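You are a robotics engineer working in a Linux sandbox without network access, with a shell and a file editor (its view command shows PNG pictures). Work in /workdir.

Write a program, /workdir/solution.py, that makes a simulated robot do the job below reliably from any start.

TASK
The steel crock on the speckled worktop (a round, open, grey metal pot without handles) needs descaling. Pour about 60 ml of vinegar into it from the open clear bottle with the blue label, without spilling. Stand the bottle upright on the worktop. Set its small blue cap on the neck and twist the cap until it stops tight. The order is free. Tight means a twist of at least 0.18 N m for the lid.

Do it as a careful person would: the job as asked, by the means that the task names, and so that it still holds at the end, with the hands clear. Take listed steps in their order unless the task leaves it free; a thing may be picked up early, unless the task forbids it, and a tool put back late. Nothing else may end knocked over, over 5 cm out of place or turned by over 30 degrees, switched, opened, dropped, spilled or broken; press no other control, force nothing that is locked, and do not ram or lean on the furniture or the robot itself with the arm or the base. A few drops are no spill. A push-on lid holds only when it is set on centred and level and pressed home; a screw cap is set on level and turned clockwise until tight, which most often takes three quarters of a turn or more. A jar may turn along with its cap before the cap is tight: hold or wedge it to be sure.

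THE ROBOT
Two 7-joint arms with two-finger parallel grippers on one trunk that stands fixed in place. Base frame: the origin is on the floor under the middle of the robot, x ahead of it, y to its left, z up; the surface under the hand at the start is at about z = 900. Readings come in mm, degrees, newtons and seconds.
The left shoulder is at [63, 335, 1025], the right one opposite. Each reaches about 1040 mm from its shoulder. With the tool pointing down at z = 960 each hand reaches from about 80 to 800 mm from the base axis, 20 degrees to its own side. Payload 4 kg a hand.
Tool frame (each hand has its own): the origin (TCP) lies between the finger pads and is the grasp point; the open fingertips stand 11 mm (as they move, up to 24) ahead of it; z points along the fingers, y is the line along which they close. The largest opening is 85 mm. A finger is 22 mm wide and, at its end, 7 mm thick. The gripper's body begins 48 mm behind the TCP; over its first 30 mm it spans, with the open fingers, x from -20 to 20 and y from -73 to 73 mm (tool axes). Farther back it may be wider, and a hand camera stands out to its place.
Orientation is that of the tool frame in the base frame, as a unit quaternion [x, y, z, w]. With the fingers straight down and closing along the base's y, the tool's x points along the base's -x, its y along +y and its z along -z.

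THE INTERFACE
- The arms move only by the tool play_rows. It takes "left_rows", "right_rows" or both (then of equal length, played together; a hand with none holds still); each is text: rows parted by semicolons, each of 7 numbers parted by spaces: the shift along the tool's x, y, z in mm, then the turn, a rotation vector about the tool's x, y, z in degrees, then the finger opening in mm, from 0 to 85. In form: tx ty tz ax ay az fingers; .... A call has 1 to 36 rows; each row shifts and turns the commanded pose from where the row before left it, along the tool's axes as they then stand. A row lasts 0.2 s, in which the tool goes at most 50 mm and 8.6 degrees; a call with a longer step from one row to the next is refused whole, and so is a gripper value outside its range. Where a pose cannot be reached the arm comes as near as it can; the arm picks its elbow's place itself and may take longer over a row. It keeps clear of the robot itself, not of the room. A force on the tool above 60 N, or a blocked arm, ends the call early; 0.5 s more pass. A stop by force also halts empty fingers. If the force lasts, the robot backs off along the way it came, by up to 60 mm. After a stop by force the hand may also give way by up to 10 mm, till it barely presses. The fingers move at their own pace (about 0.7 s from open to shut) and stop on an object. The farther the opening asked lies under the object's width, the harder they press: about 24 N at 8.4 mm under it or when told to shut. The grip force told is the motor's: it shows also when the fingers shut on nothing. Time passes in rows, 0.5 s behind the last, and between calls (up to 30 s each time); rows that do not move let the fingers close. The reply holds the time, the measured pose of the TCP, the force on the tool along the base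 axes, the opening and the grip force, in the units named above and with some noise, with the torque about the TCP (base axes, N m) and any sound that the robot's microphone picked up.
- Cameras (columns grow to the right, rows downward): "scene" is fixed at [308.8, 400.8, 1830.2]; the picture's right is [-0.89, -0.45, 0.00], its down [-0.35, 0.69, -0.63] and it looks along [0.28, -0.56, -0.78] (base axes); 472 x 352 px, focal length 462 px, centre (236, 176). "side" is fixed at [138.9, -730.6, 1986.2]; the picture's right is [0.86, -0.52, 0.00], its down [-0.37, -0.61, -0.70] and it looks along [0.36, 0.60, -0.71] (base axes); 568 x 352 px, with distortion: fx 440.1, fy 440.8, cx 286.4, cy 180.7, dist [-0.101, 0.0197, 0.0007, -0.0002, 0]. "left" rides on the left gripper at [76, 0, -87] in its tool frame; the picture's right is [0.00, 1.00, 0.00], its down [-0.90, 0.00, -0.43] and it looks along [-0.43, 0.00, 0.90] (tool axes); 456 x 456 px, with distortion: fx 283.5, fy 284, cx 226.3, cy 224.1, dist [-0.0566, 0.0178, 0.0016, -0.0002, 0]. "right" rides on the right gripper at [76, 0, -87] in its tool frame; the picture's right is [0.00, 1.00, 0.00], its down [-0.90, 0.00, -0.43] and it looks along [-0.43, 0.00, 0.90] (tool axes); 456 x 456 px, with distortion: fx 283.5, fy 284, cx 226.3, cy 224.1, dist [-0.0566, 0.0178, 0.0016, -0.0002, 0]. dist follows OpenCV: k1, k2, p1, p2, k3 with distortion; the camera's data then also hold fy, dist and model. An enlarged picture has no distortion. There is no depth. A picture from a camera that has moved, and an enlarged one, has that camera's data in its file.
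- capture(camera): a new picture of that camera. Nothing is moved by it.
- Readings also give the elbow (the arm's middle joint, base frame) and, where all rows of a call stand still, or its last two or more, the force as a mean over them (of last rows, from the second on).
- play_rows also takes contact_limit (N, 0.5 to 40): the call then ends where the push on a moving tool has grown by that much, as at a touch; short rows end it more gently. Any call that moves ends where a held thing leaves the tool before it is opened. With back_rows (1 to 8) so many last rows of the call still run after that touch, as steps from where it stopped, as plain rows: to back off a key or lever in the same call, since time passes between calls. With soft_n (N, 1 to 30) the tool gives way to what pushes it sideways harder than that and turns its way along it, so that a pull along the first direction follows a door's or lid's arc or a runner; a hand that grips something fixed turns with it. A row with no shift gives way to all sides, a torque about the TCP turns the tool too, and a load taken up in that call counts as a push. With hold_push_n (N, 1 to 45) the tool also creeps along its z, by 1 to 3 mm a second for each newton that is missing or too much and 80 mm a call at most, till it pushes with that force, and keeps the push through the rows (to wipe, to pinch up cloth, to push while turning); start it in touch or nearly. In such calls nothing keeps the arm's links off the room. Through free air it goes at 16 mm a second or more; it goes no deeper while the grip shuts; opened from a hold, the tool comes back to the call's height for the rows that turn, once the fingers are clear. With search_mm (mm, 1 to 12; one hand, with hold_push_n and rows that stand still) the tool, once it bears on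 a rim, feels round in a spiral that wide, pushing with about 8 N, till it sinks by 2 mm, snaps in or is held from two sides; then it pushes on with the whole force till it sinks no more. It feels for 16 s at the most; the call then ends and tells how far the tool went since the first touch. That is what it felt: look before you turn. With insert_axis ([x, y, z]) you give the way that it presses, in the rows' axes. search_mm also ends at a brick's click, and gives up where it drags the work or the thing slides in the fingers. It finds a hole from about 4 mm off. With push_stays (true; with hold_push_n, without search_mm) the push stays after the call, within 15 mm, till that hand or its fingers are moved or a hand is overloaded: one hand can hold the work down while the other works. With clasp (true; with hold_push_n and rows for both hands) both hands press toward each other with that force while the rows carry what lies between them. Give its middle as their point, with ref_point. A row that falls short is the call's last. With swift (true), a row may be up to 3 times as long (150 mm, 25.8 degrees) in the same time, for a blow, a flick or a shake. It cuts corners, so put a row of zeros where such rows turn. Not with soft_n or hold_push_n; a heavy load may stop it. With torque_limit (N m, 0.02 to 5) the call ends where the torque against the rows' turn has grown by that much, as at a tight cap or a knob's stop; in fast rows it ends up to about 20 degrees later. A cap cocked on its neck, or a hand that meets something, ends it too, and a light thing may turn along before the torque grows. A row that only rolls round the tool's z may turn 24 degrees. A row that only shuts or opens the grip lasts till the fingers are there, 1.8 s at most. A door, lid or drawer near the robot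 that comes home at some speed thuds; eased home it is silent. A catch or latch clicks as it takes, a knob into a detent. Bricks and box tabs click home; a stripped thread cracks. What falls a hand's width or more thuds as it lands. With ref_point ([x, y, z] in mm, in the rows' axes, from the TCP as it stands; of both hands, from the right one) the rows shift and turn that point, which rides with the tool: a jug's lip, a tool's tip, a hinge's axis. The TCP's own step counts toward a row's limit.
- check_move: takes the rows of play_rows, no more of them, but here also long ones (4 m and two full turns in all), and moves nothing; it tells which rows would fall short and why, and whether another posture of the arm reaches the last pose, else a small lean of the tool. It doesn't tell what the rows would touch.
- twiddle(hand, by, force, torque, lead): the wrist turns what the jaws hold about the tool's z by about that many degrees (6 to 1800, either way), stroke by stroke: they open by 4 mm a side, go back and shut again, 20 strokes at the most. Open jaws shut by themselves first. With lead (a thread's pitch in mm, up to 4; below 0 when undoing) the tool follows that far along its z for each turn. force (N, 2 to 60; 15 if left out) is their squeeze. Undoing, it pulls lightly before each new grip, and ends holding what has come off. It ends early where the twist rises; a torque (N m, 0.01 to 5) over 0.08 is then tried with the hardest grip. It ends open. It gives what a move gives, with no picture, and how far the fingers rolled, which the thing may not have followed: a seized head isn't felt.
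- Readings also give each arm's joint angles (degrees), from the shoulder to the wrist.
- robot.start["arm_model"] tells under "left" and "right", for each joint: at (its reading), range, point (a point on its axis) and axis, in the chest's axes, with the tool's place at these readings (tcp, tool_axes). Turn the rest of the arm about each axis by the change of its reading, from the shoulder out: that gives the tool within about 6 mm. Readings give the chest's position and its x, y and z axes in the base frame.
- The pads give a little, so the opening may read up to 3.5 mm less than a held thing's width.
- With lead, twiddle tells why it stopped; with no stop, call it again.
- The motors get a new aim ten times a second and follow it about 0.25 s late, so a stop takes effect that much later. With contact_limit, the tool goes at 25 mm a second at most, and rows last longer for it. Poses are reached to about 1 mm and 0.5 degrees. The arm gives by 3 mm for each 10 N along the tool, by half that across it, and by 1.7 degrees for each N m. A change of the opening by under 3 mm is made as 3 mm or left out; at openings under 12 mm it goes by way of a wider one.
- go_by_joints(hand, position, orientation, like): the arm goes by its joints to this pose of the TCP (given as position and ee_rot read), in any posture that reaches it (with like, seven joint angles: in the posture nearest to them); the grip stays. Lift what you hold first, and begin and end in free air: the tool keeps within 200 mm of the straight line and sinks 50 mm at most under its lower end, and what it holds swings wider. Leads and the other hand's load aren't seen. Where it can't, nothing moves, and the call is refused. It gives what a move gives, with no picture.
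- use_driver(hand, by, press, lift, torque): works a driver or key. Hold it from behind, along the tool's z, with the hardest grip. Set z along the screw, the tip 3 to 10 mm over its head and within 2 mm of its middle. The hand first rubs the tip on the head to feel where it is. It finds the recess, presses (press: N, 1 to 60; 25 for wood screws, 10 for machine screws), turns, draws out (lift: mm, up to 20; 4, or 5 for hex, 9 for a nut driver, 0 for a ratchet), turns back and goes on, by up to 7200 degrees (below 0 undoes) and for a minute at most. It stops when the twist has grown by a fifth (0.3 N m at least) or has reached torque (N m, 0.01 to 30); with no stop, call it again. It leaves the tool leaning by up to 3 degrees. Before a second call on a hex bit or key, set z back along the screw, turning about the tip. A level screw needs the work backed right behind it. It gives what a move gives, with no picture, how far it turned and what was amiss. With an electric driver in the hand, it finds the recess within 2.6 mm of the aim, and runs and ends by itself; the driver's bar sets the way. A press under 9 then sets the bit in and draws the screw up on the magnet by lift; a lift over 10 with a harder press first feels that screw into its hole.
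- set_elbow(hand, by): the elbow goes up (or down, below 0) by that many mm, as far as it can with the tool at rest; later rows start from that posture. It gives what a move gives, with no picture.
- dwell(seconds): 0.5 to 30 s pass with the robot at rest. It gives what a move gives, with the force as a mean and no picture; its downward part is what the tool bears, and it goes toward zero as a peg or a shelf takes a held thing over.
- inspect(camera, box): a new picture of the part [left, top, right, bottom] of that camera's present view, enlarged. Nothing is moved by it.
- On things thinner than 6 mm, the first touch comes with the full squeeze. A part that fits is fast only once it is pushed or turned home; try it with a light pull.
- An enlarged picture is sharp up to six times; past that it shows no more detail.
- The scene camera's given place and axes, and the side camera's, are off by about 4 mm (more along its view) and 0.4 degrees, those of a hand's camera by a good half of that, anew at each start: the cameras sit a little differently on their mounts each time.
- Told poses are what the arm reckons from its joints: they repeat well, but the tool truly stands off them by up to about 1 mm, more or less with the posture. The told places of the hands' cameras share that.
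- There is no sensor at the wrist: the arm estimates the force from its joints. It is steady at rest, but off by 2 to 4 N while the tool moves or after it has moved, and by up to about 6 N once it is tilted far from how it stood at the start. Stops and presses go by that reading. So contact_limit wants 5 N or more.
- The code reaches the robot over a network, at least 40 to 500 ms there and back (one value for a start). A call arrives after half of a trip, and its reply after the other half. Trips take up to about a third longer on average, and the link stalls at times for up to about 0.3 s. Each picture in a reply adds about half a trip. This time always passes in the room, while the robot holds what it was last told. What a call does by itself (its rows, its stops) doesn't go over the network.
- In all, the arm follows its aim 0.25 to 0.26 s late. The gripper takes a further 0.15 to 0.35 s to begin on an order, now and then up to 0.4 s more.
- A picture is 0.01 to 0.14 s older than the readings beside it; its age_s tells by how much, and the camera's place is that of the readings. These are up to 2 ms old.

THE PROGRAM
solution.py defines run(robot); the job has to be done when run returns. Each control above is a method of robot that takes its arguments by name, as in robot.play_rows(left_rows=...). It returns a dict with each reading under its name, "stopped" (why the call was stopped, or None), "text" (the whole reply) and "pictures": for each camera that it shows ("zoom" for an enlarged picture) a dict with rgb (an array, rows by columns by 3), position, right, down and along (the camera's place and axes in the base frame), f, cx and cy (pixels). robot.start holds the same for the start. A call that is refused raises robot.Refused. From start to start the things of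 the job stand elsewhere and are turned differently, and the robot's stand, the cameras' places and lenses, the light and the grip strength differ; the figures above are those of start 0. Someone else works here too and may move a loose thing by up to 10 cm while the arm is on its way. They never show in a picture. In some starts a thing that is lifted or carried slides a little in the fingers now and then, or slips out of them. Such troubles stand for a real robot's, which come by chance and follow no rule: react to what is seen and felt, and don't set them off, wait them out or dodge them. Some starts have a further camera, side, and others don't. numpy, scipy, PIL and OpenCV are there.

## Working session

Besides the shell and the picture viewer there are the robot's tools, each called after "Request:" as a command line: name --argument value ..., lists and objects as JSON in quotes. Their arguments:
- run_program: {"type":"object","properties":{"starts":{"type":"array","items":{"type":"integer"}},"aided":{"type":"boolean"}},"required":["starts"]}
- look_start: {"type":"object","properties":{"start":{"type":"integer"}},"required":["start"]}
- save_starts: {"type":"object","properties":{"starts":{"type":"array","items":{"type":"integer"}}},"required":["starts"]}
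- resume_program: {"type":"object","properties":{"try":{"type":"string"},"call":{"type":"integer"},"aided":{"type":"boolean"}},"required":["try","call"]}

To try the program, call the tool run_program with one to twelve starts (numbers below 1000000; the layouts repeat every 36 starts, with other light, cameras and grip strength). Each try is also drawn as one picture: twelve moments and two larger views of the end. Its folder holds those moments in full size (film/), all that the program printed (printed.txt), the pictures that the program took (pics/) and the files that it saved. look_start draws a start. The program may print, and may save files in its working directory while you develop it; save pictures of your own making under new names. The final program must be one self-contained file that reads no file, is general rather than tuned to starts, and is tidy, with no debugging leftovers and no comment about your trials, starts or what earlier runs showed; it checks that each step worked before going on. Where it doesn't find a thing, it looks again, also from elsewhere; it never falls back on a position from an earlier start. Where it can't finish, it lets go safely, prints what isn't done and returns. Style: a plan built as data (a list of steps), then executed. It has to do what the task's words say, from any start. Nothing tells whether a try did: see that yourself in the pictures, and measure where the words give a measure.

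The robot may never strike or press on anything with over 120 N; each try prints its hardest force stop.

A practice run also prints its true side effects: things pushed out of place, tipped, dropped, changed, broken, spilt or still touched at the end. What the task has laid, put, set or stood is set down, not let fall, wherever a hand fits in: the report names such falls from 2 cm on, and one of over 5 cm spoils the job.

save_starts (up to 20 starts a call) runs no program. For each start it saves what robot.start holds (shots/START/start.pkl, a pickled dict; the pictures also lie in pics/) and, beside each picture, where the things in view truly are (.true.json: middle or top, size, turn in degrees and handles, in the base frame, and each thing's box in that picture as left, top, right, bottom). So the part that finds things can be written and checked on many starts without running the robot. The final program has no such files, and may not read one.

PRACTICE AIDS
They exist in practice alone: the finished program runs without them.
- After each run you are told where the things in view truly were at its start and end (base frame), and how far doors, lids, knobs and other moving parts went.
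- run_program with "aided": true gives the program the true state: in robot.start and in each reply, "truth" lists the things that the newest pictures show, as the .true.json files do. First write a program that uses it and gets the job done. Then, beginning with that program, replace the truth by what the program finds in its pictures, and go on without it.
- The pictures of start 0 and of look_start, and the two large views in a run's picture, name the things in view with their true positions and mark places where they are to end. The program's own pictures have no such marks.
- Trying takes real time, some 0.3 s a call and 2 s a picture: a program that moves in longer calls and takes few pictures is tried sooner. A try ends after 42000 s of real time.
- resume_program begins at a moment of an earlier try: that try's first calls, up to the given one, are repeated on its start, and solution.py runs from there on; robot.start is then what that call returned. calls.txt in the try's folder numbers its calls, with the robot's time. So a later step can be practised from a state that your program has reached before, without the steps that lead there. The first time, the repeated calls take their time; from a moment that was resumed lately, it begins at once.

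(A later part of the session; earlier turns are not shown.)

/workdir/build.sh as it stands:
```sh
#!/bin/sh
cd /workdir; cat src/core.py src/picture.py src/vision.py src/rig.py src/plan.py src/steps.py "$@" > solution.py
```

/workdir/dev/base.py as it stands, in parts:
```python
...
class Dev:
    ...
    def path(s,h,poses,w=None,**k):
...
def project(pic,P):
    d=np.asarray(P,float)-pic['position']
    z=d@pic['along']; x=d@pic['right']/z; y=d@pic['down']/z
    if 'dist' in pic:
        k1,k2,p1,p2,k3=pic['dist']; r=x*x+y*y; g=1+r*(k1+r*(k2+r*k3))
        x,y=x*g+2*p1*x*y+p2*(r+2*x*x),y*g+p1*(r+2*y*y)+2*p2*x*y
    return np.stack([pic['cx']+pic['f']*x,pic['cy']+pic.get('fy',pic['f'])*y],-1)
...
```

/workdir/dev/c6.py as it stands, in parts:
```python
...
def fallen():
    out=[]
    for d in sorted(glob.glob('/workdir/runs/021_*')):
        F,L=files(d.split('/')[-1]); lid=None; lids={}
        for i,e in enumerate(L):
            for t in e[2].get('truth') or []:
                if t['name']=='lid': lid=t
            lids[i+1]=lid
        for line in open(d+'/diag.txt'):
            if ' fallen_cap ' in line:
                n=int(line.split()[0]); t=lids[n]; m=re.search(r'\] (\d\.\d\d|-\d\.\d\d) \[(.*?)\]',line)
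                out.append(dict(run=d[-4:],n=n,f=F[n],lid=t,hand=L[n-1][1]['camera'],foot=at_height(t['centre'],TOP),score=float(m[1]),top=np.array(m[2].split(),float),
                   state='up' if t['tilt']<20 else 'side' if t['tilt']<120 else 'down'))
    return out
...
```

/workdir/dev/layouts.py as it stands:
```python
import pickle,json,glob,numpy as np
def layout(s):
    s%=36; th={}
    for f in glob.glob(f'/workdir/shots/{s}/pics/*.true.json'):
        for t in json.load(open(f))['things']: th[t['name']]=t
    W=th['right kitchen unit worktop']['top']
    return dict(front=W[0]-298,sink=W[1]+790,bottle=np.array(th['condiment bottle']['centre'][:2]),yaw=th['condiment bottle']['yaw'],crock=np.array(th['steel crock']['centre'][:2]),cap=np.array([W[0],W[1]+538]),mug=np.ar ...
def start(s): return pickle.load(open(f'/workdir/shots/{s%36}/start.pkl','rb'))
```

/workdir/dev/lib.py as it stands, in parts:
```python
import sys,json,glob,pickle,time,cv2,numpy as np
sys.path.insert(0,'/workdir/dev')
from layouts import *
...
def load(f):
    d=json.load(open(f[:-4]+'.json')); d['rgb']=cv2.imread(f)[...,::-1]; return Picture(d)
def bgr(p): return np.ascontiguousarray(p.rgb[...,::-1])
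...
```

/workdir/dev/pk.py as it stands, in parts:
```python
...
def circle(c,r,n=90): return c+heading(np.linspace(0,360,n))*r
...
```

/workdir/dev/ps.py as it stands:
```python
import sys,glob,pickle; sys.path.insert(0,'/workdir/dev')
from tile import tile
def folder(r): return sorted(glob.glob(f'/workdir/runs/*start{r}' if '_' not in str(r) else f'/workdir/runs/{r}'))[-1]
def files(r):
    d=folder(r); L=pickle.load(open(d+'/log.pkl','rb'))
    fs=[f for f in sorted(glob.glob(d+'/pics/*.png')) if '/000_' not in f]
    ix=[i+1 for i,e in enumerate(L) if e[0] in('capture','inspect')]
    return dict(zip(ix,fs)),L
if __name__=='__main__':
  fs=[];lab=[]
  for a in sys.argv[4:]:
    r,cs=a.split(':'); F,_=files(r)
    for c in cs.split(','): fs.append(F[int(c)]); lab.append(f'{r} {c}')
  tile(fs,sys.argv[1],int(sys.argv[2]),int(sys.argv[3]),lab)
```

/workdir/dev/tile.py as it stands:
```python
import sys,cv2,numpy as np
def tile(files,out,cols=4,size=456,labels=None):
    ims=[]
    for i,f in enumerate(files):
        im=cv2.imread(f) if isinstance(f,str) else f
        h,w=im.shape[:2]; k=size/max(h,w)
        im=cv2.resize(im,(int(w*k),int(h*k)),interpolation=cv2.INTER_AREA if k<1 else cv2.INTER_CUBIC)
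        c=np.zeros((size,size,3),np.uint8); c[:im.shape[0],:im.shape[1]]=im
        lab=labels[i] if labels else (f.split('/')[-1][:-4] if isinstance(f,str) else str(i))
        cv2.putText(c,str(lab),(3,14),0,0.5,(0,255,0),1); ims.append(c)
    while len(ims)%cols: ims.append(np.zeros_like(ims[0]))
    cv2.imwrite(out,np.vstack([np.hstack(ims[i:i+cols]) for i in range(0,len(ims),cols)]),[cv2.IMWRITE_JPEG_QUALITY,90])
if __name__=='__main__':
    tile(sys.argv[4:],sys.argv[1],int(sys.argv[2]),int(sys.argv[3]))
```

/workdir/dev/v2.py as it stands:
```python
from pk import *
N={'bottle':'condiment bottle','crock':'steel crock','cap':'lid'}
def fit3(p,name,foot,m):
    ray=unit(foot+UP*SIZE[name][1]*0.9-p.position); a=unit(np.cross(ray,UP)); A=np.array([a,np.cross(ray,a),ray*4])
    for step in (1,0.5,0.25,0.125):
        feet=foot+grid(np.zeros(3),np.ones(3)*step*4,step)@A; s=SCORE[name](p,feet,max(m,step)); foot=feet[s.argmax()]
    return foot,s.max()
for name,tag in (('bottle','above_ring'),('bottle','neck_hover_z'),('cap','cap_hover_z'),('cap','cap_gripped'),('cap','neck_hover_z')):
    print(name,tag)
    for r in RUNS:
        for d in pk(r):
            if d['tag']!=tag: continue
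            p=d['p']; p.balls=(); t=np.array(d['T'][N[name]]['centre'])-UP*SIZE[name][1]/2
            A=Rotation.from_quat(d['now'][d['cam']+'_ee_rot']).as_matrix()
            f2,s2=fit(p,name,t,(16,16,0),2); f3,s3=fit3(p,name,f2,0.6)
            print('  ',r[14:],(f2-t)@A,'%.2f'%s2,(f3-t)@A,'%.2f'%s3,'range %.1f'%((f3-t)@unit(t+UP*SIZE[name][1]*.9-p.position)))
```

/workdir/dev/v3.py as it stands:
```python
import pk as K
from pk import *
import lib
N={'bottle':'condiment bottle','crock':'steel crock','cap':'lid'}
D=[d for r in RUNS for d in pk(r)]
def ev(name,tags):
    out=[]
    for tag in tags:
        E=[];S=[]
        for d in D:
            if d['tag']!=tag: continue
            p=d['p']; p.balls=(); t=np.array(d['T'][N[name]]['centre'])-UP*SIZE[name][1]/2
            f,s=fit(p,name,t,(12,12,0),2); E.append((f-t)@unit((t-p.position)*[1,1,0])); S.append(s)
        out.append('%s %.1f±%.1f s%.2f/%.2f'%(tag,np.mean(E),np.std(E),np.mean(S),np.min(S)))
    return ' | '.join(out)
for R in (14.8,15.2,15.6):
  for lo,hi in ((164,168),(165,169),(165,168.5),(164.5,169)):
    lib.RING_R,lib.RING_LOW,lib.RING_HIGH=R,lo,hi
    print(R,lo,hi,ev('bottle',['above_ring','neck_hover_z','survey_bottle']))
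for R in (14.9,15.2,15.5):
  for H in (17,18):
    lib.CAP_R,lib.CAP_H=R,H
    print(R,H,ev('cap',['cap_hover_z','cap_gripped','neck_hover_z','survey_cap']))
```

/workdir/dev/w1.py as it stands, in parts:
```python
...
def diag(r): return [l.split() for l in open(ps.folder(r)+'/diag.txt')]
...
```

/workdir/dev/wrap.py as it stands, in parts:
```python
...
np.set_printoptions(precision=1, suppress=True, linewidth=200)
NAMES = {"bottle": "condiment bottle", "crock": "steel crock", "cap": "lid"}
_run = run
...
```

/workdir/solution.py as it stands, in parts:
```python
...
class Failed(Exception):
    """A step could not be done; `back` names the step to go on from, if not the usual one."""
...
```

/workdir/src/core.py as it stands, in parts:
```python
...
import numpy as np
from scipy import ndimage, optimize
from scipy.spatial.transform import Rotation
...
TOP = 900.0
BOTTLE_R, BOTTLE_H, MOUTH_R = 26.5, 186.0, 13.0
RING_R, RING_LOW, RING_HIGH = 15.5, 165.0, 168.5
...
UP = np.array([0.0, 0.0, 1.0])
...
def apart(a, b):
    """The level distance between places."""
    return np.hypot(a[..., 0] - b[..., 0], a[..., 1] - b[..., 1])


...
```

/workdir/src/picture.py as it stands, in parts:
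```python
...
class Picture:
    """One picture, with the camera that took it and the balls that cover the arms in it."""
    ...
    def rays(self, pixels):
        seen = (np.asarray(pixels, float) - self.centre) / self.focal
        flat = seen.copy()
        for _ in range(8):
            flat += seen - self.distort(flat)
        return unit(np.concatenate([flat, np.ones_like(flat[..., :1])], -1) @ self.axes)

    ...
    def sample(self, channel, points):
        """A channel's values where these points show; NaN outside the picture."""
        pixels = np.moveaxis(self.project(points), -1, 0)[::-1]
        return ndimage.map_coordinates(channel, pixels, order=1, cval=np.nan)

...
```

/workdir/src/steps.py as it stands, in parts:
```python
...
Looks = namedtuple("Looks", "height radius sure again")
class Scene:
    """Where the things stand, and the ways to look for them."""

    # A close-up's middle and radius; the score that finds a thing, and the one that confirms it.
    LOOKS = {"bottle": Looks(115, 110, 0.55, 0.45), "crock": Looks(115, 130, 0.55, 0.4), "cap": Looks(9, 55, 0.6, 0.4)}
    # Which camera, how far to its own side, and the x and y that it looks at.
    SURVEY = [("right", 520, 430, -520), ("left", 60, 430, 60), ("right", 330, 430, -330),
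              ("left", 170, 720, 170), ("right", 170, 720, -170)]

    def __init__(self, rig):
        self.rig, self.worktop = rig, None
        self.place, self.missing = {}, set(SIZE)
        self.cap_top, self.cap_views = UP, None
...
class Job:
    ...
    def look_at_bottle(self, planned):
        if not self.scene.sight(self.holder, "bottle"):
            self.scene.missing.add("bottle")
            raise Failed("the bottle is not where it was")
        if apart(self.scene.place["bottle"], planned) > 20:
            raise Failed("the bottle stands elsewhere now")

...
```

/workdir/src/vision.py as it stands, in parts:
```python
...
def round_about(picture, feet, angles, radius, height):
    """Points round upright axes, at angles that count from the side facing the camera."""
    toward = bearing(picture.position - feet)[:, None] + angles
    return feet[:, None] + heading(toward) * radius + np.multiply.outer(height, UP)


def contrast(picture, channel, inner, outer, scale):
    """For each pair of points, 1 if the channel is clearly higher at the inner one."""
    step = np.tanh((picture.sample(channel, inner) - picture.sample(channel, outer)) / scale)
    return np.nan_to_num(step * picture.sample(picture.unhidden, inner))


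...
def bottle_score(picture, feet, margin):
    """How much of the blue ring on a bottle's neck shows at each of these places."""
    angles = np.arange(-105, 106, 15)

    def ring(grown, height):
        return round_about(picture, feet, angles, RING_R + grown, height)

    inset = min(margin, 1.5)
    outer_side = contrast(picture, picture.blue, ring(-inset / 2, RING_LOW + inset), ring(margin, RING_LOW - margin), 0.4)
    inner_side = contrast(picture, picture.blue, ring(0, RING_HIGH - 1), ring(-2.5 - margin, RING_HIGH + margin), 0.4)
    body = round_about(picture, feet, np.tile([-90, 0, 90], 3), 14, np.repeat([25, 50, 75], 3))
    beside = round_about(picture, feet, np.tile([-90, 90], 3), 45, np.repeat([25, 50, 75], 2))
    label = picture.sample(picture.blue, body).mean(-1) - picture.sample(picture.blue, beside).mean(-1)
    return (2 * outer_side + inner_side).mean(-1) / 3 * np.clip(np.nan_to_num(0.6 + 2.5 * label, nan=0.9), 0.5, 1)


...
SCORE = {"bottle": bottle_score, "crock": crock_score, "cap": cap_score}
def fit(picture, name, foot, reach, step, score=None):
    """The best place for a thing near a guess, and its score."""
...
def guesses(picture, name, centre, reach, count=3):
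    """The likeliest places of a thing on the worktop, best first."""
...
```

```bash
cd /workdir && cat dev/lib.py | head -40; cat > dev/b1.py <<'EOF'
import sys,glob,pickle,re,json
sys.path.insert(0,'/workdir/dev')
from lib import *
from ps import files
def pic(f):
    d=json.load(open(f[:-4]+'.json')); d['rgb']=cv2.imread(f)[...,::-1]; return Picture(d)
def terms(picture,feet):
    body = picture.sample(picture.blue,round_about(picture, feet, np.tile([-90, 0, 90], 3), 14, np.repeat([25, 50, 75], 3)))
    beside = picture.sample(picture.blue,round_about(picture, feet, np.tile([-90, 90], 3), 45, np.repeat([25, 50, 75], 2)))
    return body[0],beside[0]
out=[]
for d in sorted(glob.glob('/workdir/runs/02[12]_start*')):
    F,L=files(d.split('/')[-1])
    for line in open(d+'/diag.txt'):
        m=re.match(r"(\d+) guesses bottle \['([\d.]+)'\]",line)
        if not m: continue
        n=int(m[1]); tr=None
        for e in L[:n][::-1]:
            tr=[t for t in e[2].get('truth') or [] if t['name']=='condiment bottle']
            if tr: break
        if not tr: continue
        p=pic(F[n]); foot=np.array(tr[0]['centre'])-UP*93
        px=p.project(foot+UP*168)
        inside=(px>30).all() and (px<426).all()
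        out.append((F[n],foot,float(m[2]),inside))
pickle.dump(out,open('/workdir/v/b1.pkl','wb')); print(len(out))
for f,foot,s,inside in out:
    if inside and s<0.6:
        p=pic(f); b,o=terms(p,foot[None]); print(f[14:],s,b.round(1),o.round(1))
EOF
python3 dev/b1.py
```

```text
import sys,json,glob,pickle,time,cv2,numpy as np
sys.path.insert(0,'/workdir/dev')
from layouts import *
from tile import tile
import os
for _f in ('core','picture','vision','rig','plan','steps'):
    if os.path.exists(f'/workdir/src/{_f}.py'): exec(compile(open(f'/workdir/src/{_f}.py').read(),_f,'exec'))
np.set_printoptions(precision=1,suppress=True,linewidth=200)
def load(f):
    d=json.load(open(f[:-4]+'.json')); d['rgb']=cv2.imread(f)[...,::-1]; return Picture(d)
def bgr(p): return np.ascontiguousarray(p.rgb[...,::-1])
def draw(im,p,pts,col=(0,255,0),closed=False):
    cv2.polylines(im,[np.round(p.project(pts)*16).astype(np.int32)],closed,col,1,cv2.LINE_AA,4)
def meet(*pairs):
    A=np.zeros((3,3));b=np.zeros(3)
    for p,u in pairs:
        r=p.rays(u);M=np.eye(3)-np.outer(r,r);A+=M;b+=M@p.position
    return np.linalg.solve(A,b)
397
021_start3955/pics/101_zoom.png 0.14 [ 0.1 -0.4 -0.8  0.   0.3 -0.6 -0.1  0.1 -0.8] [-0.3 -0.1  0.7 -0.8  0.6  nan]
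021_start3955/pics/112_zoom.png 0.24 [ nan  nan  nan  nan  nan  nan -0.6 -0.2  0.5] [ nan  nan  nan  nan -0.6  nan]
021_start3955/pics/113_zoom.png 0.29 [ nan  nan  nan -0.7 -0.8 -0.4 -0.6 -0.2  0.5] [ nan  nan -0.7 -0.6 -0.6 -0.7]
021_start3955/pics/118_zoom.png 0.25 [-1.1 -0.8 -1.  -0.7  0.1 -0.3 -0.6 -0.1  0.6] [-0.7 -0.6 -0.7 -0.6 -0.6 -0.9]
021_start3955/pics/119_zoom.png 0.29 [-1.  -0.8 -0.8 -0.7  0.1 -0.3 -0.6 -0.1  0.6] [-0.7 -0.5 -0.7 -0.6 -0.6 -0.9]
021_start3955/pics/122_zoom.png 0.32 [ nan  nan  nan -1.   nan  nan -0.5 -0.3  0.5] [ nan  nan -0.8  nan -0.6 -1.1]
021_start3955/pics/126_zoom.png 0.28 [-0.7  nan  nan -0.6  nan -0.7 -0.8 -0.7 -0.6] [-0.4  nan -0.   nan  0.8 -0.5]
021_start3955/pics/133_zoom.png 0.29 [nan nan nan nan nan nan nan nan nan] [nan nan nan nan nan nan]
021_start3955/pics/138_zoom.png 0.31 [-0.6 -0.8 -0.3  0.8 -0.2 -0.5  0.6 -0.8 -0.6] [-0.3 -0.9  0.1 -0.9  0.1 -0.4]
021_start3955/pics/144_zoom.png 0.23 [-1.2 -0.8 -0.8 -1.1 -0.7 -0.6 -0.3 -0.7 -0.2] [-0.6 -0.9 -0.7 -0.5 -0.6 -0.8]
021_start3955/pics/145_zoom.png 0.18 [-1.3 -0.7 -0.8 -1.1 -0.6 -0.6 -0.2 -0.7 -0.1] [-0.7 -0.9 -0.6 -0.5 -0.6 -0.8]
021_start3955/pics/149_zoom.png 0.33 [ nan  nan  nan -1.1  nan  nan -0.4 -0.8 -0.3] [ nan  nan -0.7  nan -0.7 -0.8]
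021_start3955/pics/161_zoom.png 0.34 [-0.6 -0.7 -0.7 -0.7 -0.8 -0.7 -0.6 -0.7 -0.6] [-0.6 -0.9 -0.3 -0.7 -0.1 -0.6]
021_start3955/pics/164_zoom.png 0.47 [-0.6 -1.1 -0.7 -0.7 -0.8 -0.7 -0.5 -0.6 -0.5] [-0.6 -1.1 -0.3 -0.7 -0.3 -0.6]
021_start3955/pics/169_zoom.png 0.35 [-0.6 -0.7 -0.7 -0.7 -0.8 -0.7 -0.6 -0.6 -0.6] [-0.6 -0.9 -0.4 -0.7 -0.2 -0.6]
021_start3955/pics/188_zoom.png 0.27 [nan nan nan nan nan nan 0.2 nan nan] [ nan  nan -0.8  nan -0.7  nan]
021_start3955/pics/189_zoom.png 0.36 [-0.4 -0.5 -0.4 -0.2  0.8  0.2  0.2  0.8  0.3] [-1.  -0.7 -0.8 -1.  -0.8 -1. ]
021_start3955/pics/194_zoom.png 0.37 [ 0.2 -0.6 -0.7  0.1 -0.3 -0.5  0.1 -0.6 -0.5] [-0.  -0.7 -0.1 -0.5 -0.  -0.6]
021_start3955/pics/215_zoom.png 0.24 [nan nan nan nan nan nan nan nan nan] [nan nan nan nan nan nan]
021_start3955/pics/221_zoom.png 0.26 [-0.9 -0.8 -0.8 -0.7  0.1 -0.3 -0.6 -0.2  0.6] [-0.7 -0.6 -0.7 -0.6 -0.6 -1. ]
021_start3955/pics/227_zoom.png 0.22 [-0.9 -1.4 -1.7 -0.6 -1.1 -0.8 -0.5 -0.4  0.8] [-0.8 -0.6 -0.8 -0.6 -0.7 -1.1]
021_start3955/pics/230_zoom.png 0.44 [ nan  nan  nan -0.4  nan  nan -0.4  nan -0.5] [-0.4  nan -0.5  nan  0.1  nan]
021_start3955/pics/231_zoom.png 0.27 [ nan  nan  nan  nan  nan  nan -0.6  nan -0.7] [ nan  nan -0.5  nan  0.2  nan]
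021_start3955/pics/235_zoom.png 0.28 [nan nan nan nan nan nan nan nan nan] [nan nan nan nan nan nan]
021_start3955/pics/240_zoom.png 0.29 [-0.6 -0.8 -0.8  0.7 -0.7 -0.7 -0.1 -0.7 -0.2] [-0.3 -0.7  0.2 -0.8  0.1 -0.7]
021_start3955/pics/245_zoom.png 0.23 [-1.2 -0.9 -0.5 -1.1 -0.5 -0.8 -0.6 -0.8 -0.2] [-0.6 -1.  -0.6 -0.6 -0.6  0.2]
021_start3955/pics/246_zoom.png 0.27 [-1.2 -1.  -0.5 -1.2 -0.6 -0.8 -0.6 -0.8 -0.3] [-0.6 -1.1 -0.6 -0.6 -0.6  0. ]
021_start3955/pics/251_zoom.png 0.25 [nan nan nan nan nan nan nan nan nan] [ nan  nan  nan  nan -0.6  nan]
021_start3955/pics/252_zoom.png 0.35 [nan nan nan nan nan nan nan nan nan] [nan nan nan nan nan nan]
021_start3955/pics/272_zoom.png 0.34 [-0.6 -0.6 -0.7 -0.7 -0.8 -0.7 -0.6 -0.7 -0.6] [-0.6 -0.9 -0.4 -0.7 -0.2 -0.5]
021_start3955/pics/282_zoom.png 0.37 [ 0.  -1.   0.6 -0.1  0.3  0.8 -0.1  0.3  0.1] [-1.  -0.6 -1.6 -0.7 -1.1 -0.8]
021_start3955/pics/283_zoom.png 0.29 [ 0.  -1.   0.6 -0.1  0.2  0.8 -0.2  0.3  0.1] [-1.1 -0.6 -1.5 -0.7 -1.2 -0.9]
021_start3955/pics/291_zoom.png 0.27 [nan nan nan nan nan nan 0.1 nan nan] [ nan  nan -0.9  nan -0.8  nan]
021_start3955/pics/292_zoom.png 0.38 [-0.4 -0.5 -0.3 -0.2  0.8  0.2  0.2  0.8  0.4] [-1.  -0.7 -0.8 -1.  -0.8 -1. ]
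021_start3955/pics/296_zoom.png 0.34 [ 0.  -0.4 -0.2  0.3 -0.1  0.  -0.1  0.1 -1. ] [ 0.8 -0.7 -0.1 -0.2 -0.3 -1. ]
021_start3955/pics/297_zoom.png 0.27 [ 0.  -0.4 -0.2  0.3 -0.1 -0.1 -0.1  0.1 -0.9] [ 0.8 -0.7 -0.1 -0.2 -0.3 -1. ]
021_start3955/pics/312_zoom.png 0.35 [ 0.  -0.4 -0.2  0.2 -0.1  0.1 -0.1  0.1 -0.9] [ 0.8 -0.7 -0.1 -0.2 -0.4 -0.9]
021_start3955/pics/318_zoom.png 0.22 [nan nan nan nan nan nan nan nan nan] [nan nan nan nan nan nan]
021_start3955/pics/341_zoom.png 0.32 [nan nan nan nan nan nan nan nan nan] [nan nan nan nan nan nan]
021_start3955/pics/345_zoom.png 0.32 [-0.6 -0.8 -0.4  0.8 -0.2 -0.6  0.6 -1.  -0.8] [-0.3 -0.9  0.1 -0.9  0.3 -0.4]
021_start3955/pics/351_zoom.png 0.29 [ nan  nan  nan -1.  -0.8 -1.  -0.4 -0.4 -0.4] [ nan  nan -0.7 -0.5 -0.6 -1.1]
021_start3955/pics/357_zoom.png 0.3 [ nan  nan  nan -1.1  nan  nan -0.4 -0.8 -0.2] [ nan  nan -0.7  nan -0.6 -0.7]
021_start3955/pics/371_zoom.png 0.46 [-0.6 -1.1 -0.7 -0.7 -0.7 -0.8 -0.5 -0.7 -0.6] [-0.6 -1.2 -0.3 -0.7 -0.2 -0.6]
021_start3955/pics/376_zoom.png 0.35 [-0.6 -0.7 -0.7 -0.7 -0.8 -0.7 -0.6 -0.7 -0.6] [-0.6 -0.9 -0.4 -0.7 -0.2 -0.6]
021_start3955/pics/389_zoom.png 0.27 [nan nan nan nan nan nan 0.2 nan nan] [ nan  nan -0.8  nan -0.8  nan]
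021_start3955/pics/390_zoom.png 0.37 [-0.4 -0.4 -0.4 -0.2  0.8  0.2  0.2  0.8  0.4] [-1.  -0.7 -0.8 -1.  -0.9 -1. ]
021_start3955/pics/395_zoom.png 0.38 [ 0.2 -0.5 -0.6  0.1 -0.3 -0.5  0.1 -0.7 -0.5] [-0.  -0.7 -0.1 -0.6  0.1 -0.5]
021_start3955/pics/409_zoom.png 0.35 [ 0.  -0.4 -0.2  0.2 -0.2  0.1 -0.1  0.1 -0.9] [ 0.8 -0.7 -0.1 -0.2 -0.4 -1. ]
021_start4044/pics/009_zoom.png 0.46 [-0.   1.3 -0.1  1.   1.1 -0.4 -0.4  0.  -0.4] [-0.9 -0.8 -0.8 -1.  -0.8 -0.9]
021_start4125/pics/002_zoom.png 0.25 [ 0.2  0.6 -0.1 -0.1 -0.2 -0.3 -0.3 -0.4 -0.3] [-0.8 -0.3 -0.8 -0.3 -0.7 -0.5]
022_start3914/pics/049_zoom.png 0.36 [-0.2 -0.4 -0.4  0.1 -0.5  0.6 -0.4 -0.4 -0.4] [-0.6 -0.  -0.6 -0.  -0.5 -0.1]
022_start3914/pics/051_zoom.png 0.36 [-0.2 -0.4 -0.3  0.2 -0.5  0.6 -0.3 -0.4 -0.4] [-0.6 -0.  -0.6 -0.1 -0.4 -0.1]
022_start3914/pics/072_zoom.png 0.36 [ 0.2 -0.4 -0.3 -0.2 -0.5  0.2 -0.4 -0.3 -0.4] [-0.6 -0.  -0.6 -0.  -0.5 -0.1]
022_start3914/pics/074_zoom.png 0.36 [ 0.2 -0.4 -0.3 -0.2 -0.5  0.2 -0.4 -0.3 -0.5] [-0.6 -0.  -0.6 -0.  -0.5 -0.1]
022_start3914/pics/087_zoom.png 0.37 [ 0.2 -0.4 -0.3 -0.1 -0.5  0.4 -0.4 -0.3 -0.5] [-0.6 -0.  -0.6 -0.  -0.5 -0.1]
022_start3914/pics/090_zoom.png 0.37 [ 0.2 -0.4 -0.3 -0.2 -0.5  0.4 -0.4 -0.4 -0.5] [-0.6 -0.  -0.6 -0.1 -0.5 -0.1]
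022_start3914/pics/105_zoom.png 0.36 [ 0.  -0.4 -0.3 -0.  -0.5  0.5 -0.4 -0.3 -0.4] [-0.6 -0.1 -0.6 -0.  -0.5 -0.1]
022_start3914/pics/107_zoom.png 0.37 [ 0.2 -0.4 -0.3 -0.  -0.5  0.4 -0.4 -0.3 -0.4] [-0.6 -0.1 -0.6  0.  -0.5 -0.1]
022_start3914/pics/119_zoom.png 0.21 [ 0.1 -0.4 -0.3 -0.  -0.5  0.4 -0.3 -0.3 -0.4] [-0.6 -0.3 -0.6  0.  -0.5 -0.1]
022_start3914/pics/122_zoom.png 0.38 [ 0.1 -0.4 -0.3 -0.1 -0.5  0.4 -0.4 -0.3 -0.4] [-0.6 -0.3 -0.6  0.  -0.5 -0.1]
022_start3914/pics/260_zoom.png 0.36 [-0.3 -0.4 -0.4  0.  -0.5  0.7 -0.3 -0.4 -0.4] [-0.6 -0.  -0.6  0.  -0.5 -0.1]
022_start3914/pics/262_zoom.png 0.37 [-0.3 -0.4 -0.3  0.1 -0.5  0.6 -0.3 -0.4 -0.5] [-0.7 -0.1 -0.6 -0.  -0.5 -0.1]
022_start4044/pics/009_zoom.png 0.47 [-0.   1.3 -0.1  1.   1.1 -0.4 -0.4  0.  -0.4] [-0.9 -0.8 -0.8 -1.  -0.9 -0.9]
022_start4125/pics/002_zoom.png 0.25 [ 0.2  0.6 -0.1 -0.1 -0.2 -0.3 -0.3 -0.4 -0.3] [-0.8 -0.3 -0.8 -0.3 -0.7 -0.5]
```

```bash
cd /workdir && cat > dev/b2.py <<'EOF'
import sys,pickle
sys.path.insert(0,'/workdir/dev')
from lib import *
out=pickle.load(open('/workdir/v/b1.pkl','rb'))
def parts(picture, feet, margin):
    angles = np.arange(-105, 106, 15)
    ring=lambda grown,height: round_about(picture, feet, angles, RING_R + grown, height)
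    inset = min(margin, 1.5)
    o = contrast(picture, picture.blue, ring(-inset / 2, RING_LOW + inset), ring(margin, RING_LOW - margin), 0.4)
    i = contrast(picture, picture.blue, ring(0, RING_HIGH - 1), ring(-2.5 - margin, RING_HIGH + margin), 0.4)
    return o,i
def ringonly(p,feet,m):
    o,i=parts(p,feet,m); return (2*o+i).mean(-1)/3
for f,foot,s,inside in out:
    if '022_start3914' in f and inside:
        p=load(f); b,sc=fit(p,'bottle',foot,(12,12,0),2,ringonly); b2,sc2=fit(p,'bottle',foot,(12,12,0),2)
        print(f[-14:],s,(b-foot)[:2],'%.2f'%sc,(b2-foot)[:2],'%.2f'%sc2,np.array(parts(p,b[None],0.8)).mean(-1).ravel().round(2), p.sample(p.blue,round_about(p,b[None],np.arange(-90,91,30),RING_R,167.)))
EOF
python3 dev/b2.py | head -12
```

```text
s/009_zoom.png 0.68 [1.  0.8] 0.84 [0.8 0.8] 0.68 [0.9 0.8] [[ 0.2  0.6  0.8  0.6  0.5  0.1 -0.2]]
s/049_zoom.png 0.36 [-3.2 -6. ] 0.73 [-3.2 -6. ] 0.36 [0.7 0.8] [[0.1 0.  0.5 0.7 0.9 0.5 0. ]]
s/051_zoom.png 0.36 [-3.2 -6. ] 0.72 [-3.2 -6. ] 0.36 [0.7 0.8] [[0.1 0.  0.5 0.7 0.9 0.5 0.1]]
s/058_zoom.png 0.83 [-0.5 -9.2] 0.83 [-0.5 -9.2] 0.83 [0.9 0.8] [[-0.1  0.2  0.6  0.8  1.   0.6  0.3]]
s/072_zoom.png 0.36 [-2.8 -5.2] 0.73 [-2.8 -5.2] 0.36 [0.7 0.8] [[0.1 0.  0.4 0.6 0.9 0.5 0. ]]
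s/074_zoom.png 0.36 [-2.8 -5.2] 0.73 [-2.8 -5.2] 0.36 [0.7 0.8] [[0.1 0.1 0.4 0.7 0.8 0.4 0.1]]
s/080_zoom.png 0.84 [-0.5 -9. ] 0.84 [-0.5 -9. ] 0.84 [0.9 0.8] [[-0.1  0.3  0.5  0.8  0.9  0.7  0.3]]
s/087_zoom.png 0.37 [-2.8 -5.5] 0.73 [-2.8 -5.5] 0.37 [0.7 0.8] [[0.  0.1 0.5 0.7 0.9 0.5 0.1]]
s/090_zoom.png 0.37 [-3.  -5.8] 0.74 [-3.  -5.8] 0.37 [0.7 0.8] [[0.1 0.  0.5 0.7 1.  0.6 0.1]]
s/095_zoom.png 0.84 [-0.5 -9.2] 0.84 [-0.5 -9.2] 0.84 [0.9 0.8] [[-0.1  0.3  0.6  0.8  0.9  0.6  0.2]]
s/105_zoom.png 0.36 [-3.5 -6. ] 0.72 [-3.5 -6. ] 0.36 [0.7 0.8] [[0.  0.  0.5 0.7 0.9 0.6 0.1]]
s/107_zoom.png 0.37 [-3.2 -5.8] 0.73 [-3.2 -5.8] 0.37 [0.7 0.8] [[0.1 0.  0.4 0.7 0.9 0.5 0.1]]
```

```bash
cd /workdir && cat > dev/b3.py <<'EOF'
import sys,pickle
sys.path.insert(0,'/workdir/dev')
import lib
from lib import *
out=pickle.load(open('/workdir/v/b1.pkl','rb'))
def new_score(picture, feet, margin):
    angles = np.arange(-105, 106, 15)
    def ring(grown, height):
        return round_about(picture, feet, angles, RING_R + grown, height)
    inset = min(margin, 1.5)
    outer_side = contrast(picture, picture.blue, ring(-inset / 2, RING_LOW + inset), ring(margin, RING_LOW - margin), 0.4)
    inner_side = contrast(picture, picture.blue, ring(0, RING_HIGH - 1), ring(-2.5 - margin, RING_HIGH + margin), 0.4)
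    body = round_about(picture, feet, np.tile([-90, 0, 90], 3), 14, np.repeat([25, 50, 75], 3))
    beside = round_about(picture, feet, np.tile([-90, 90], 3), 45, np.repeat([25, 50, 75], 2))
    body, beside = (np.sort(picture.sample(picture.blue, x)) for x in (body,beside))
    label = np.maximum(body.mean(-1)-beside.mean(-1), body[:,-3:].mean(-1) - beside[:,-2:].mean(-1))
    return (2 * outer_side + inner_side).mean(-1) / 3 * np.clip(np.nan_to_num(0.6 + 2.5 * label, nan=0.9), 0.5, 1)
old=SCORE['bottle']; R=[]
for f,foot,s,inside in out:
    if '021_start3955' in f: continue
    p=load(f); r=p.rays(p.size/2); c=p.position+r*(TOP+115-p.position[2])/r[2]
    row=[]
    for sc in old,new_score:
        SCORE['bottle']=sc
        g=guesses(p,'bottle',c,(24,24),1)
        if not g: break
        row+=[apart(g[0][0],foot),g[0][1]]
    if len(row)==4: R.append(row)
R=np.array(R); np.set_printoptions(precision=2)
for k in 0,2:
    pos=R[R[:,k]<15,k+1]; neg=R[R[:,k]>=15,k+1]
    print(len(pos),np.sort(pos)[:20],len(neg),np.sort(neg)[-10:])
EOF
python3 dev/b3.py
```

```text
228 [0.36 0.36 0.36 0.36 0.36 0.36 0.37 0.37 0.37 0.37 0.37 0.38 0.68 0.68 0.68 0.7  0.7  0.71 0.71 0.72] 53 [0.32 0.32 0.33 0.33 0.35 0.35 0.39 0.46 0.47 0.77]
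228 [0.36 0.36 0.36 0.36 0.36 0.36 0.37 0.37 0.37 0.37 0.37 0.38 0.68 0.68 0.68 0.7  0.71 0.71 0.71 0.72] 53 [0.32 0.33 0.33 0.35 0.35 0.46 0.46 0.47 0.47 0.77]
```

```bash
cd /workdir && cat > dev/b4.py <<'EOF'
import sys,pickle
sys.path.insert(0,'/workdir/dev')
from lib import *
out=pickle.load(open('/workdir/v/b1.pkl','rb'))
f,foot,_,_=[o for o in out if '022_start3914/pics/049' in o[0]][0]
p=load(f); b,sc=fit(p,'bottle',foot,(12,12,0),2); feet=b[None]
body = round_about(p, feet, np.tile([-90, 0, 90], 3), 14, np.repeat([25, 50, 75], 3))
beside = round_about(p, feet, np.tile([-90, 90], 3), 45, np.repeat([25, 50, 75], 2))
print(p.sample(p.blue,body),p.sample(p.blue,beside),p.position,foot,b)
im=bgr(p)
for q in p.project(body[0]): cv2.circle(im,tuple(int(v) for v in q),2,(0,0,255),-1)
for q in p.project(beside[0]): cv2.circle(im,tuple(int(v) for v in q),2,(0,255,0),-1)
cv2.imwrite('/workdir/v/x.png',cv2.resize(im,None,fx=1.5,fy=1.5))
EOF
python3 dev/b4.py
```

```text
[[-0.5 -0.4 -0.3 -0.3 -0.4 -0.3 -0.3 -0.2 -0.4]] [[-0.5  0.  -0.3 -0.  -0.6 -0.1]] [ 397.8  113.3 1213.5] [307. -45. 900.] [303.8 -51.  900. ]
```

View /workdir/v/x.png

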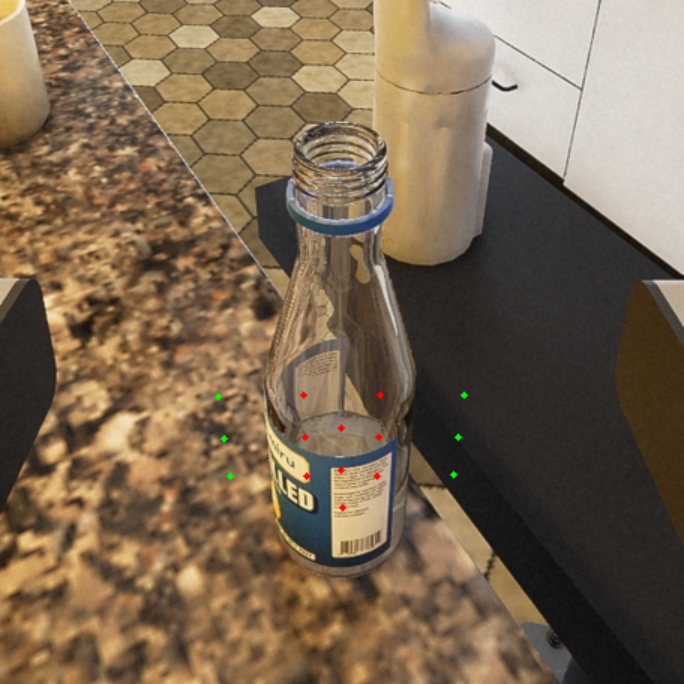

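```bash
cd /workdir && python3 - <<'EOF'
s=open('dev/b3.py').read()
a=s.index("    body = round_about"); b=s.index("    return (2 * outer")
s=s[:a]+'''    body = round_about(picture, feet, np.tile(np.arange(-75, 76, 30), 4), BOTTLE_R - 2, np.repeat([15, 35, 55, 75], 6))
    beside = round_about(picture, feet, np.tile([-90, 90], 4), 45, np.repeat([15, 35, 55, 75], 2))
    label = np.percentile(picture.sample(picture.blue, body),80,-1) - np.percentile(picture.sample(picture.blue, beside),70,-1)
'''+s[b:]
open('dev/b3.py','w').write(s)
EOF
python3 dev/b3.py; grep -n "def \|for " dev/v2.py dev/v3.py | head -30
```

```text
228 [0.36 0.36 0.36 0.36 0.36 0.36 0.37 0.37 0.37 0.37 0.37 0.38 0.68 0.68 0.68 0.7  0.7  0.71 0.71 0.72] 53 [0.32 0.32 0.33 0.33 0.35 0.35 0.39 0.46 0.47 0.77]
228 [0.43 0.44 0.66 0.68 0.7  0.7  0.7  0.71 0.71 0.71 0.72 0.72 0.72 0.72 0.72 0.72 0.73 0.73 0.73 0.73] 53 [0.33 0.33 0.34 0.35 0.37 0.45 0.46 0.47 0.47 0.77]
dev/v2.py:3:def fit3(p,name,foot,m):
dev/v2.py:5:    for step in (1,0.5,0.25,0.125):
dev/v2.py:8:for name,tag in (('bottle','above_ring'),('bottle','neck_hover_z'),('cap','cap_hover_z'),('cap','cap_gripped'),('cap','neck_hover_z')):
dev/v2.py:10:    for r in RUNS:
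dev/v2.py:11:        for d in pk(r):
dev/v3.py:5:D=[d for r in RUNS for d in pk(r)]
dev/v3.py:6:def ev(name,tags):
dev/v3.py:8:    for tag in tags:
dev/v3.py:10:        for d in D:
dev/v3.py:16:for R in (14.8,15.2,15.6):
dev/v3.py:17:  for lo,hi in ((164,168),(165,169),(165,168.5),(164.5,169)):
dev/v3.py:20:for R in (14.9,15.2,15.5):
dev/v3.py:21:  for H in (17,18):
```

```bash
cd /workdir && cat > dev/b5.py <<'EOF'
import sys,pickle
sys.path.insert(0,'/workdir/dev')
from pk import *
src=open('/workdir/dev/b3.py').read(); exec(src[src.index('def new_score'):src.index('old=SCORE')])
old=SCORE['bottle']; R=[]
for d in sorted(glob.glob('/workdir/runs/022_start*'))+sorted(glob.glob('/workdir/runs/020_start*')):
    import ps
    try: F,L=ps.files(d.split('/')[-1])
    except Exception as e: continue
    for n,f in F.items():
        if n>30 or 'zoom' in f: continue
        tr=[t for t in L[n-1][2].get('truth') or [] if t['name']=='condiment bottle']
        if not tr: continue
        p=load(f); foot=np.array(tr[0]['centre'])-UP*93
        px=p.project(foot+UP*168)
        if not((px>10).all() and (px<446).all()): continue
        row=[]
        for sc in old,new_score:
            SCORE['bottle']=sc; t=time.time()
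            g=guesses(p,'bottle',(600,-100),(330,600),2)
            hit=[i for i,(q,s) in enumerate(g) if apart(q,foot)<24]
            row+=[hit[0] if hit else 9,g[hit[0]][1] if hit else 0,time.time()-t]
        R.append(row)
R=np.array(R); np.set_printoptions(precision=2)
for k in 0,3: print(len(R),np.bincount(R[:,k].astype(int)),np.sort(R[:,k+1])[:20],R[:,k+2].mean())
EOF
python3 dev/b5.py
```

```text
38 [33  0  0  0  0  0  0  0  0  5] [0.   0.   0.   0.   0.   0.5  0.63 0.65 0.65 0.66 0.66 0.67 0.68 0.68 0.69 0.7  0.7  0.71 0.71 0.72] 0.26656921913749293
38 [33  0  0  0  0  0  0  0  0  5] [0.   0.   0.   0.   0.   0.39 0.5  0.5  0.65 0.65 0.66 0.66 0.67 0.68 0.68 0.69 0.7  0.7  0.71 0.71] 0.3175505838896099
```

```bash
cd /workdir && cp -r src bak/src_ctx6 && python3 - <<'EOF'
p='src/vision.py'; s=open(p).read()
a=s.index("    body = round_about(picture, feet, np.tile([-90, 0, 90], 3)"); b=s.index("    return (2 * outer_side")
s=s[:a]+'''    wall = round_about(picture, feet, np.tile(np.arange(-75, 76, 30), 4), BOTTLE_R - 2, np.repeat([15, 35, 55, 75], 6))
    beside = round_about(picture, feet, np.tile([-90, 90], 4), 45, np.repeat([15, 35, 55, 75], 2))
    label = np.percentile(picture.sample(picture.blue, wall), 80, -1) - np.percentile(picture.sample(picture.blue, beside), 70, -1)
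'''+s[b:]
s=s.replace('''"""How much of the blue ring on a bottle's neck shows at each of these places."""''','''"""How much of the blue ring on a bottle's neck, with the label under it, shows at each of these places."""''')
open(p,'w').write(s)
p='src/steps.py'; s=open(p).read()
s=s.replace('Looks(115, 110, 0.55, 0.45)','Looks(115, 110, 0.55, 0.4)')
s=s.replace('''            self.scene.missing.add("bottle")
            raise Failed("the bottle is not where it was")''','''            self.scene.missing.add("bottle")
            self.mishaps[self.holder] += 1
            raise Failed("the bottle is not where it was")''')
open(p,'w').write(s)
EOF
./build.sh; python3 - <<'EOF'
import re,ast,collections
s=open('/workdir/solution.py').read(); t=ast.parse(s)
words=collections.Counter(re.findall(r'[A-Za-z_]\w*',s))
names=set()
for n in ast.walk(t):
    if isinstance(n,(ast.FunctionDef,ast.ClassDef)): names.add(n.name)
    if isinstance(n,ast.Name) and isinstance(n.ctx,ast.Store): names.add(n.id)
    if isinstance(n,ast.Attribute) and isinstance(n.ctx,ast.Store): names.add(n.attr)
    if isinstance(n,ast.alias): names.add(n.asname or n.name)
    if isinstance(n,ast.arg): names.add(n.arg)
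print([n for n in names if words[n]<2])
print(max(len(l) for l in s.splitlines()), sum(len(l)>125 for l in s.splitlines()), len(s.splitlines()))
EOF
sed -n 1,12p dev/mock.py; (time python3 dev/mock.py 0 26 5 11) 2>&1 | tail
```

```text
['__len__', '__getitem__', 'optimize']
131 6 1556
import os; os.environ['OMP_NUM_THREADS']='1'; os.environ['OPENBLAS_NUM_THREADS']='1'
import lib
from lib import *
class Mock:
    class Refused(Exception): pass
    def __init__(s,n,jig=0):
        s.start=start(n); s.L=L=layout(n); s.arm={h:Arm(s.start,h) for h in SIDE}
        s.q={h:np.array(s.start[h+'_joint angles']) for h in SIDE}; s.w={h:85. for h in SIDE}
        s.T={k:at_height(L[k],TOP) for k in SIZE}; s.held={}; s.turned=0; s.calls=0; s.slack=99; s.hops=0; s.short=0; s.sat=False
        if jig:
            rng=np.random.default_rng(n+1000*jig)
            for k in SIZE:
26 0 l pour [('0.73', 35)] spot [ 467. -180.] cap 1.50 pitch 90 slack 17 short 0.0 calls 84 hops 21 12s ['Done.']
5 0 l pour [('0.73', 35)] spot [ 467. -180.] cap 0.96 pitch 114 slack 14 short 0.0 calls 82 hops 22 12s ['Done.']
11 0 l pour [('0.73', 35)] spot [ 437. -230.] cap 1.04 pitch 90 slack 13 short 0.0 calls 78 hops 19 12s ['Done.']

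real	0m36.757s
user	0m33.971s
sys	0m2.709s
```

```bash
cd /workdir && sed -i 's/from scipy import ndimage, optimize/from scipy import ndimage/' src/core.py && awk 'length>120 {print FILENAME":"FNR": "$0}' src/*.py
```

```text
src/core.py:385:         return {"safe": self.safe[best], "worth": self.worth()[best], **{name: value[best] for name, value in self.notes.items()}}
src/steps.py:24:         front, sink, clutter = (self.worktop.front, self.worktop.sink, self.worktop.clutter) if self.worktop else (270, 150, [])
src/steps.py:31:         cover = {"bottle": {15: 34, 45: 34, 75: 34, 110: 32, 140: 26, 170: 22}, "crock": {15: 70, 60: 70, 110: 70}, "cap": {8: 24}}
src/steps.py:195:         return self.scene.look_from(self.helper, [530, 330, 130], rim, self.swept(self.holder, route), (centres[0], radii))
src/steps.py:242:             stopped = (self.rig.slide if options else self.rig.move)(self.holder, *goals, shift=shift, turn=turn, **options)
src/steps.py:285:         if not (scene.sight(self.helper, "crock") or scene.search("crock", [self.helper], self.swept(self.holder, route))):
src/steps.py:299:         self.carry_over(self.grip.beside(crock, route["yaw"], route["side"]), route["yaw"], route["lift"], self.check_crock)
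src/steps.py:307:             return [self.grip.pouring(self.scene.place["crock"], yaw, side, roll) for roll in np.linspace(start, end, 4)]
src/steps.py:533:         aim = (neck if score > 0.3 else bottle) - off * (0.5, 0.0, 1.0)[tries % 3] + heading(120.0 * tries) * 3 * (tries > 2)
src/steps.py:534:         rig.move(hand, *[(at_height(aim, TOP + CAP_ON_RIM + gap) - axes @ self.cap_held, axes) for gap in (22, 10)], shift=8)
src/vision.py:42:     outer_side = contrast(picture, picture.blue, ring(-inset / 2, RING_LOW + inset), ring(margin, RING_LOW - margin), 0.4)
src/vision.py:46:     label = np.percentile(picture.sample(picture.blue, wall), 80, -1) - np.percentile(picture.sample(picture.blue, beside), 70, -1)
src/vision.py:64:     shine = np.max([contrast(picture, picture.light, rim(off), rim(-gap), 0.4) for off in (-margin / 2, 0, margin / 2)], 0)
src/vision.py:115:     inner, outer = (round_cap(picture, feet, axis, angles, CAP_R + off, along * (CAP_H / 2 + off)) for off in (-margin, margin))
src/vision.py:137:     feet, scores = zip(*(fit(picture, "cap", guess, (14, 14, 0), 3.5, partial(fallen_score, axis=axis)) for axis in CAP_AXES))
src/vision.py:151:         self.front = self.edge(self.X, np.ma.median(np.ma.masked_invalid(speckle[:, with_top]), 1), 220, 450, 8) + self.BLEED
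```

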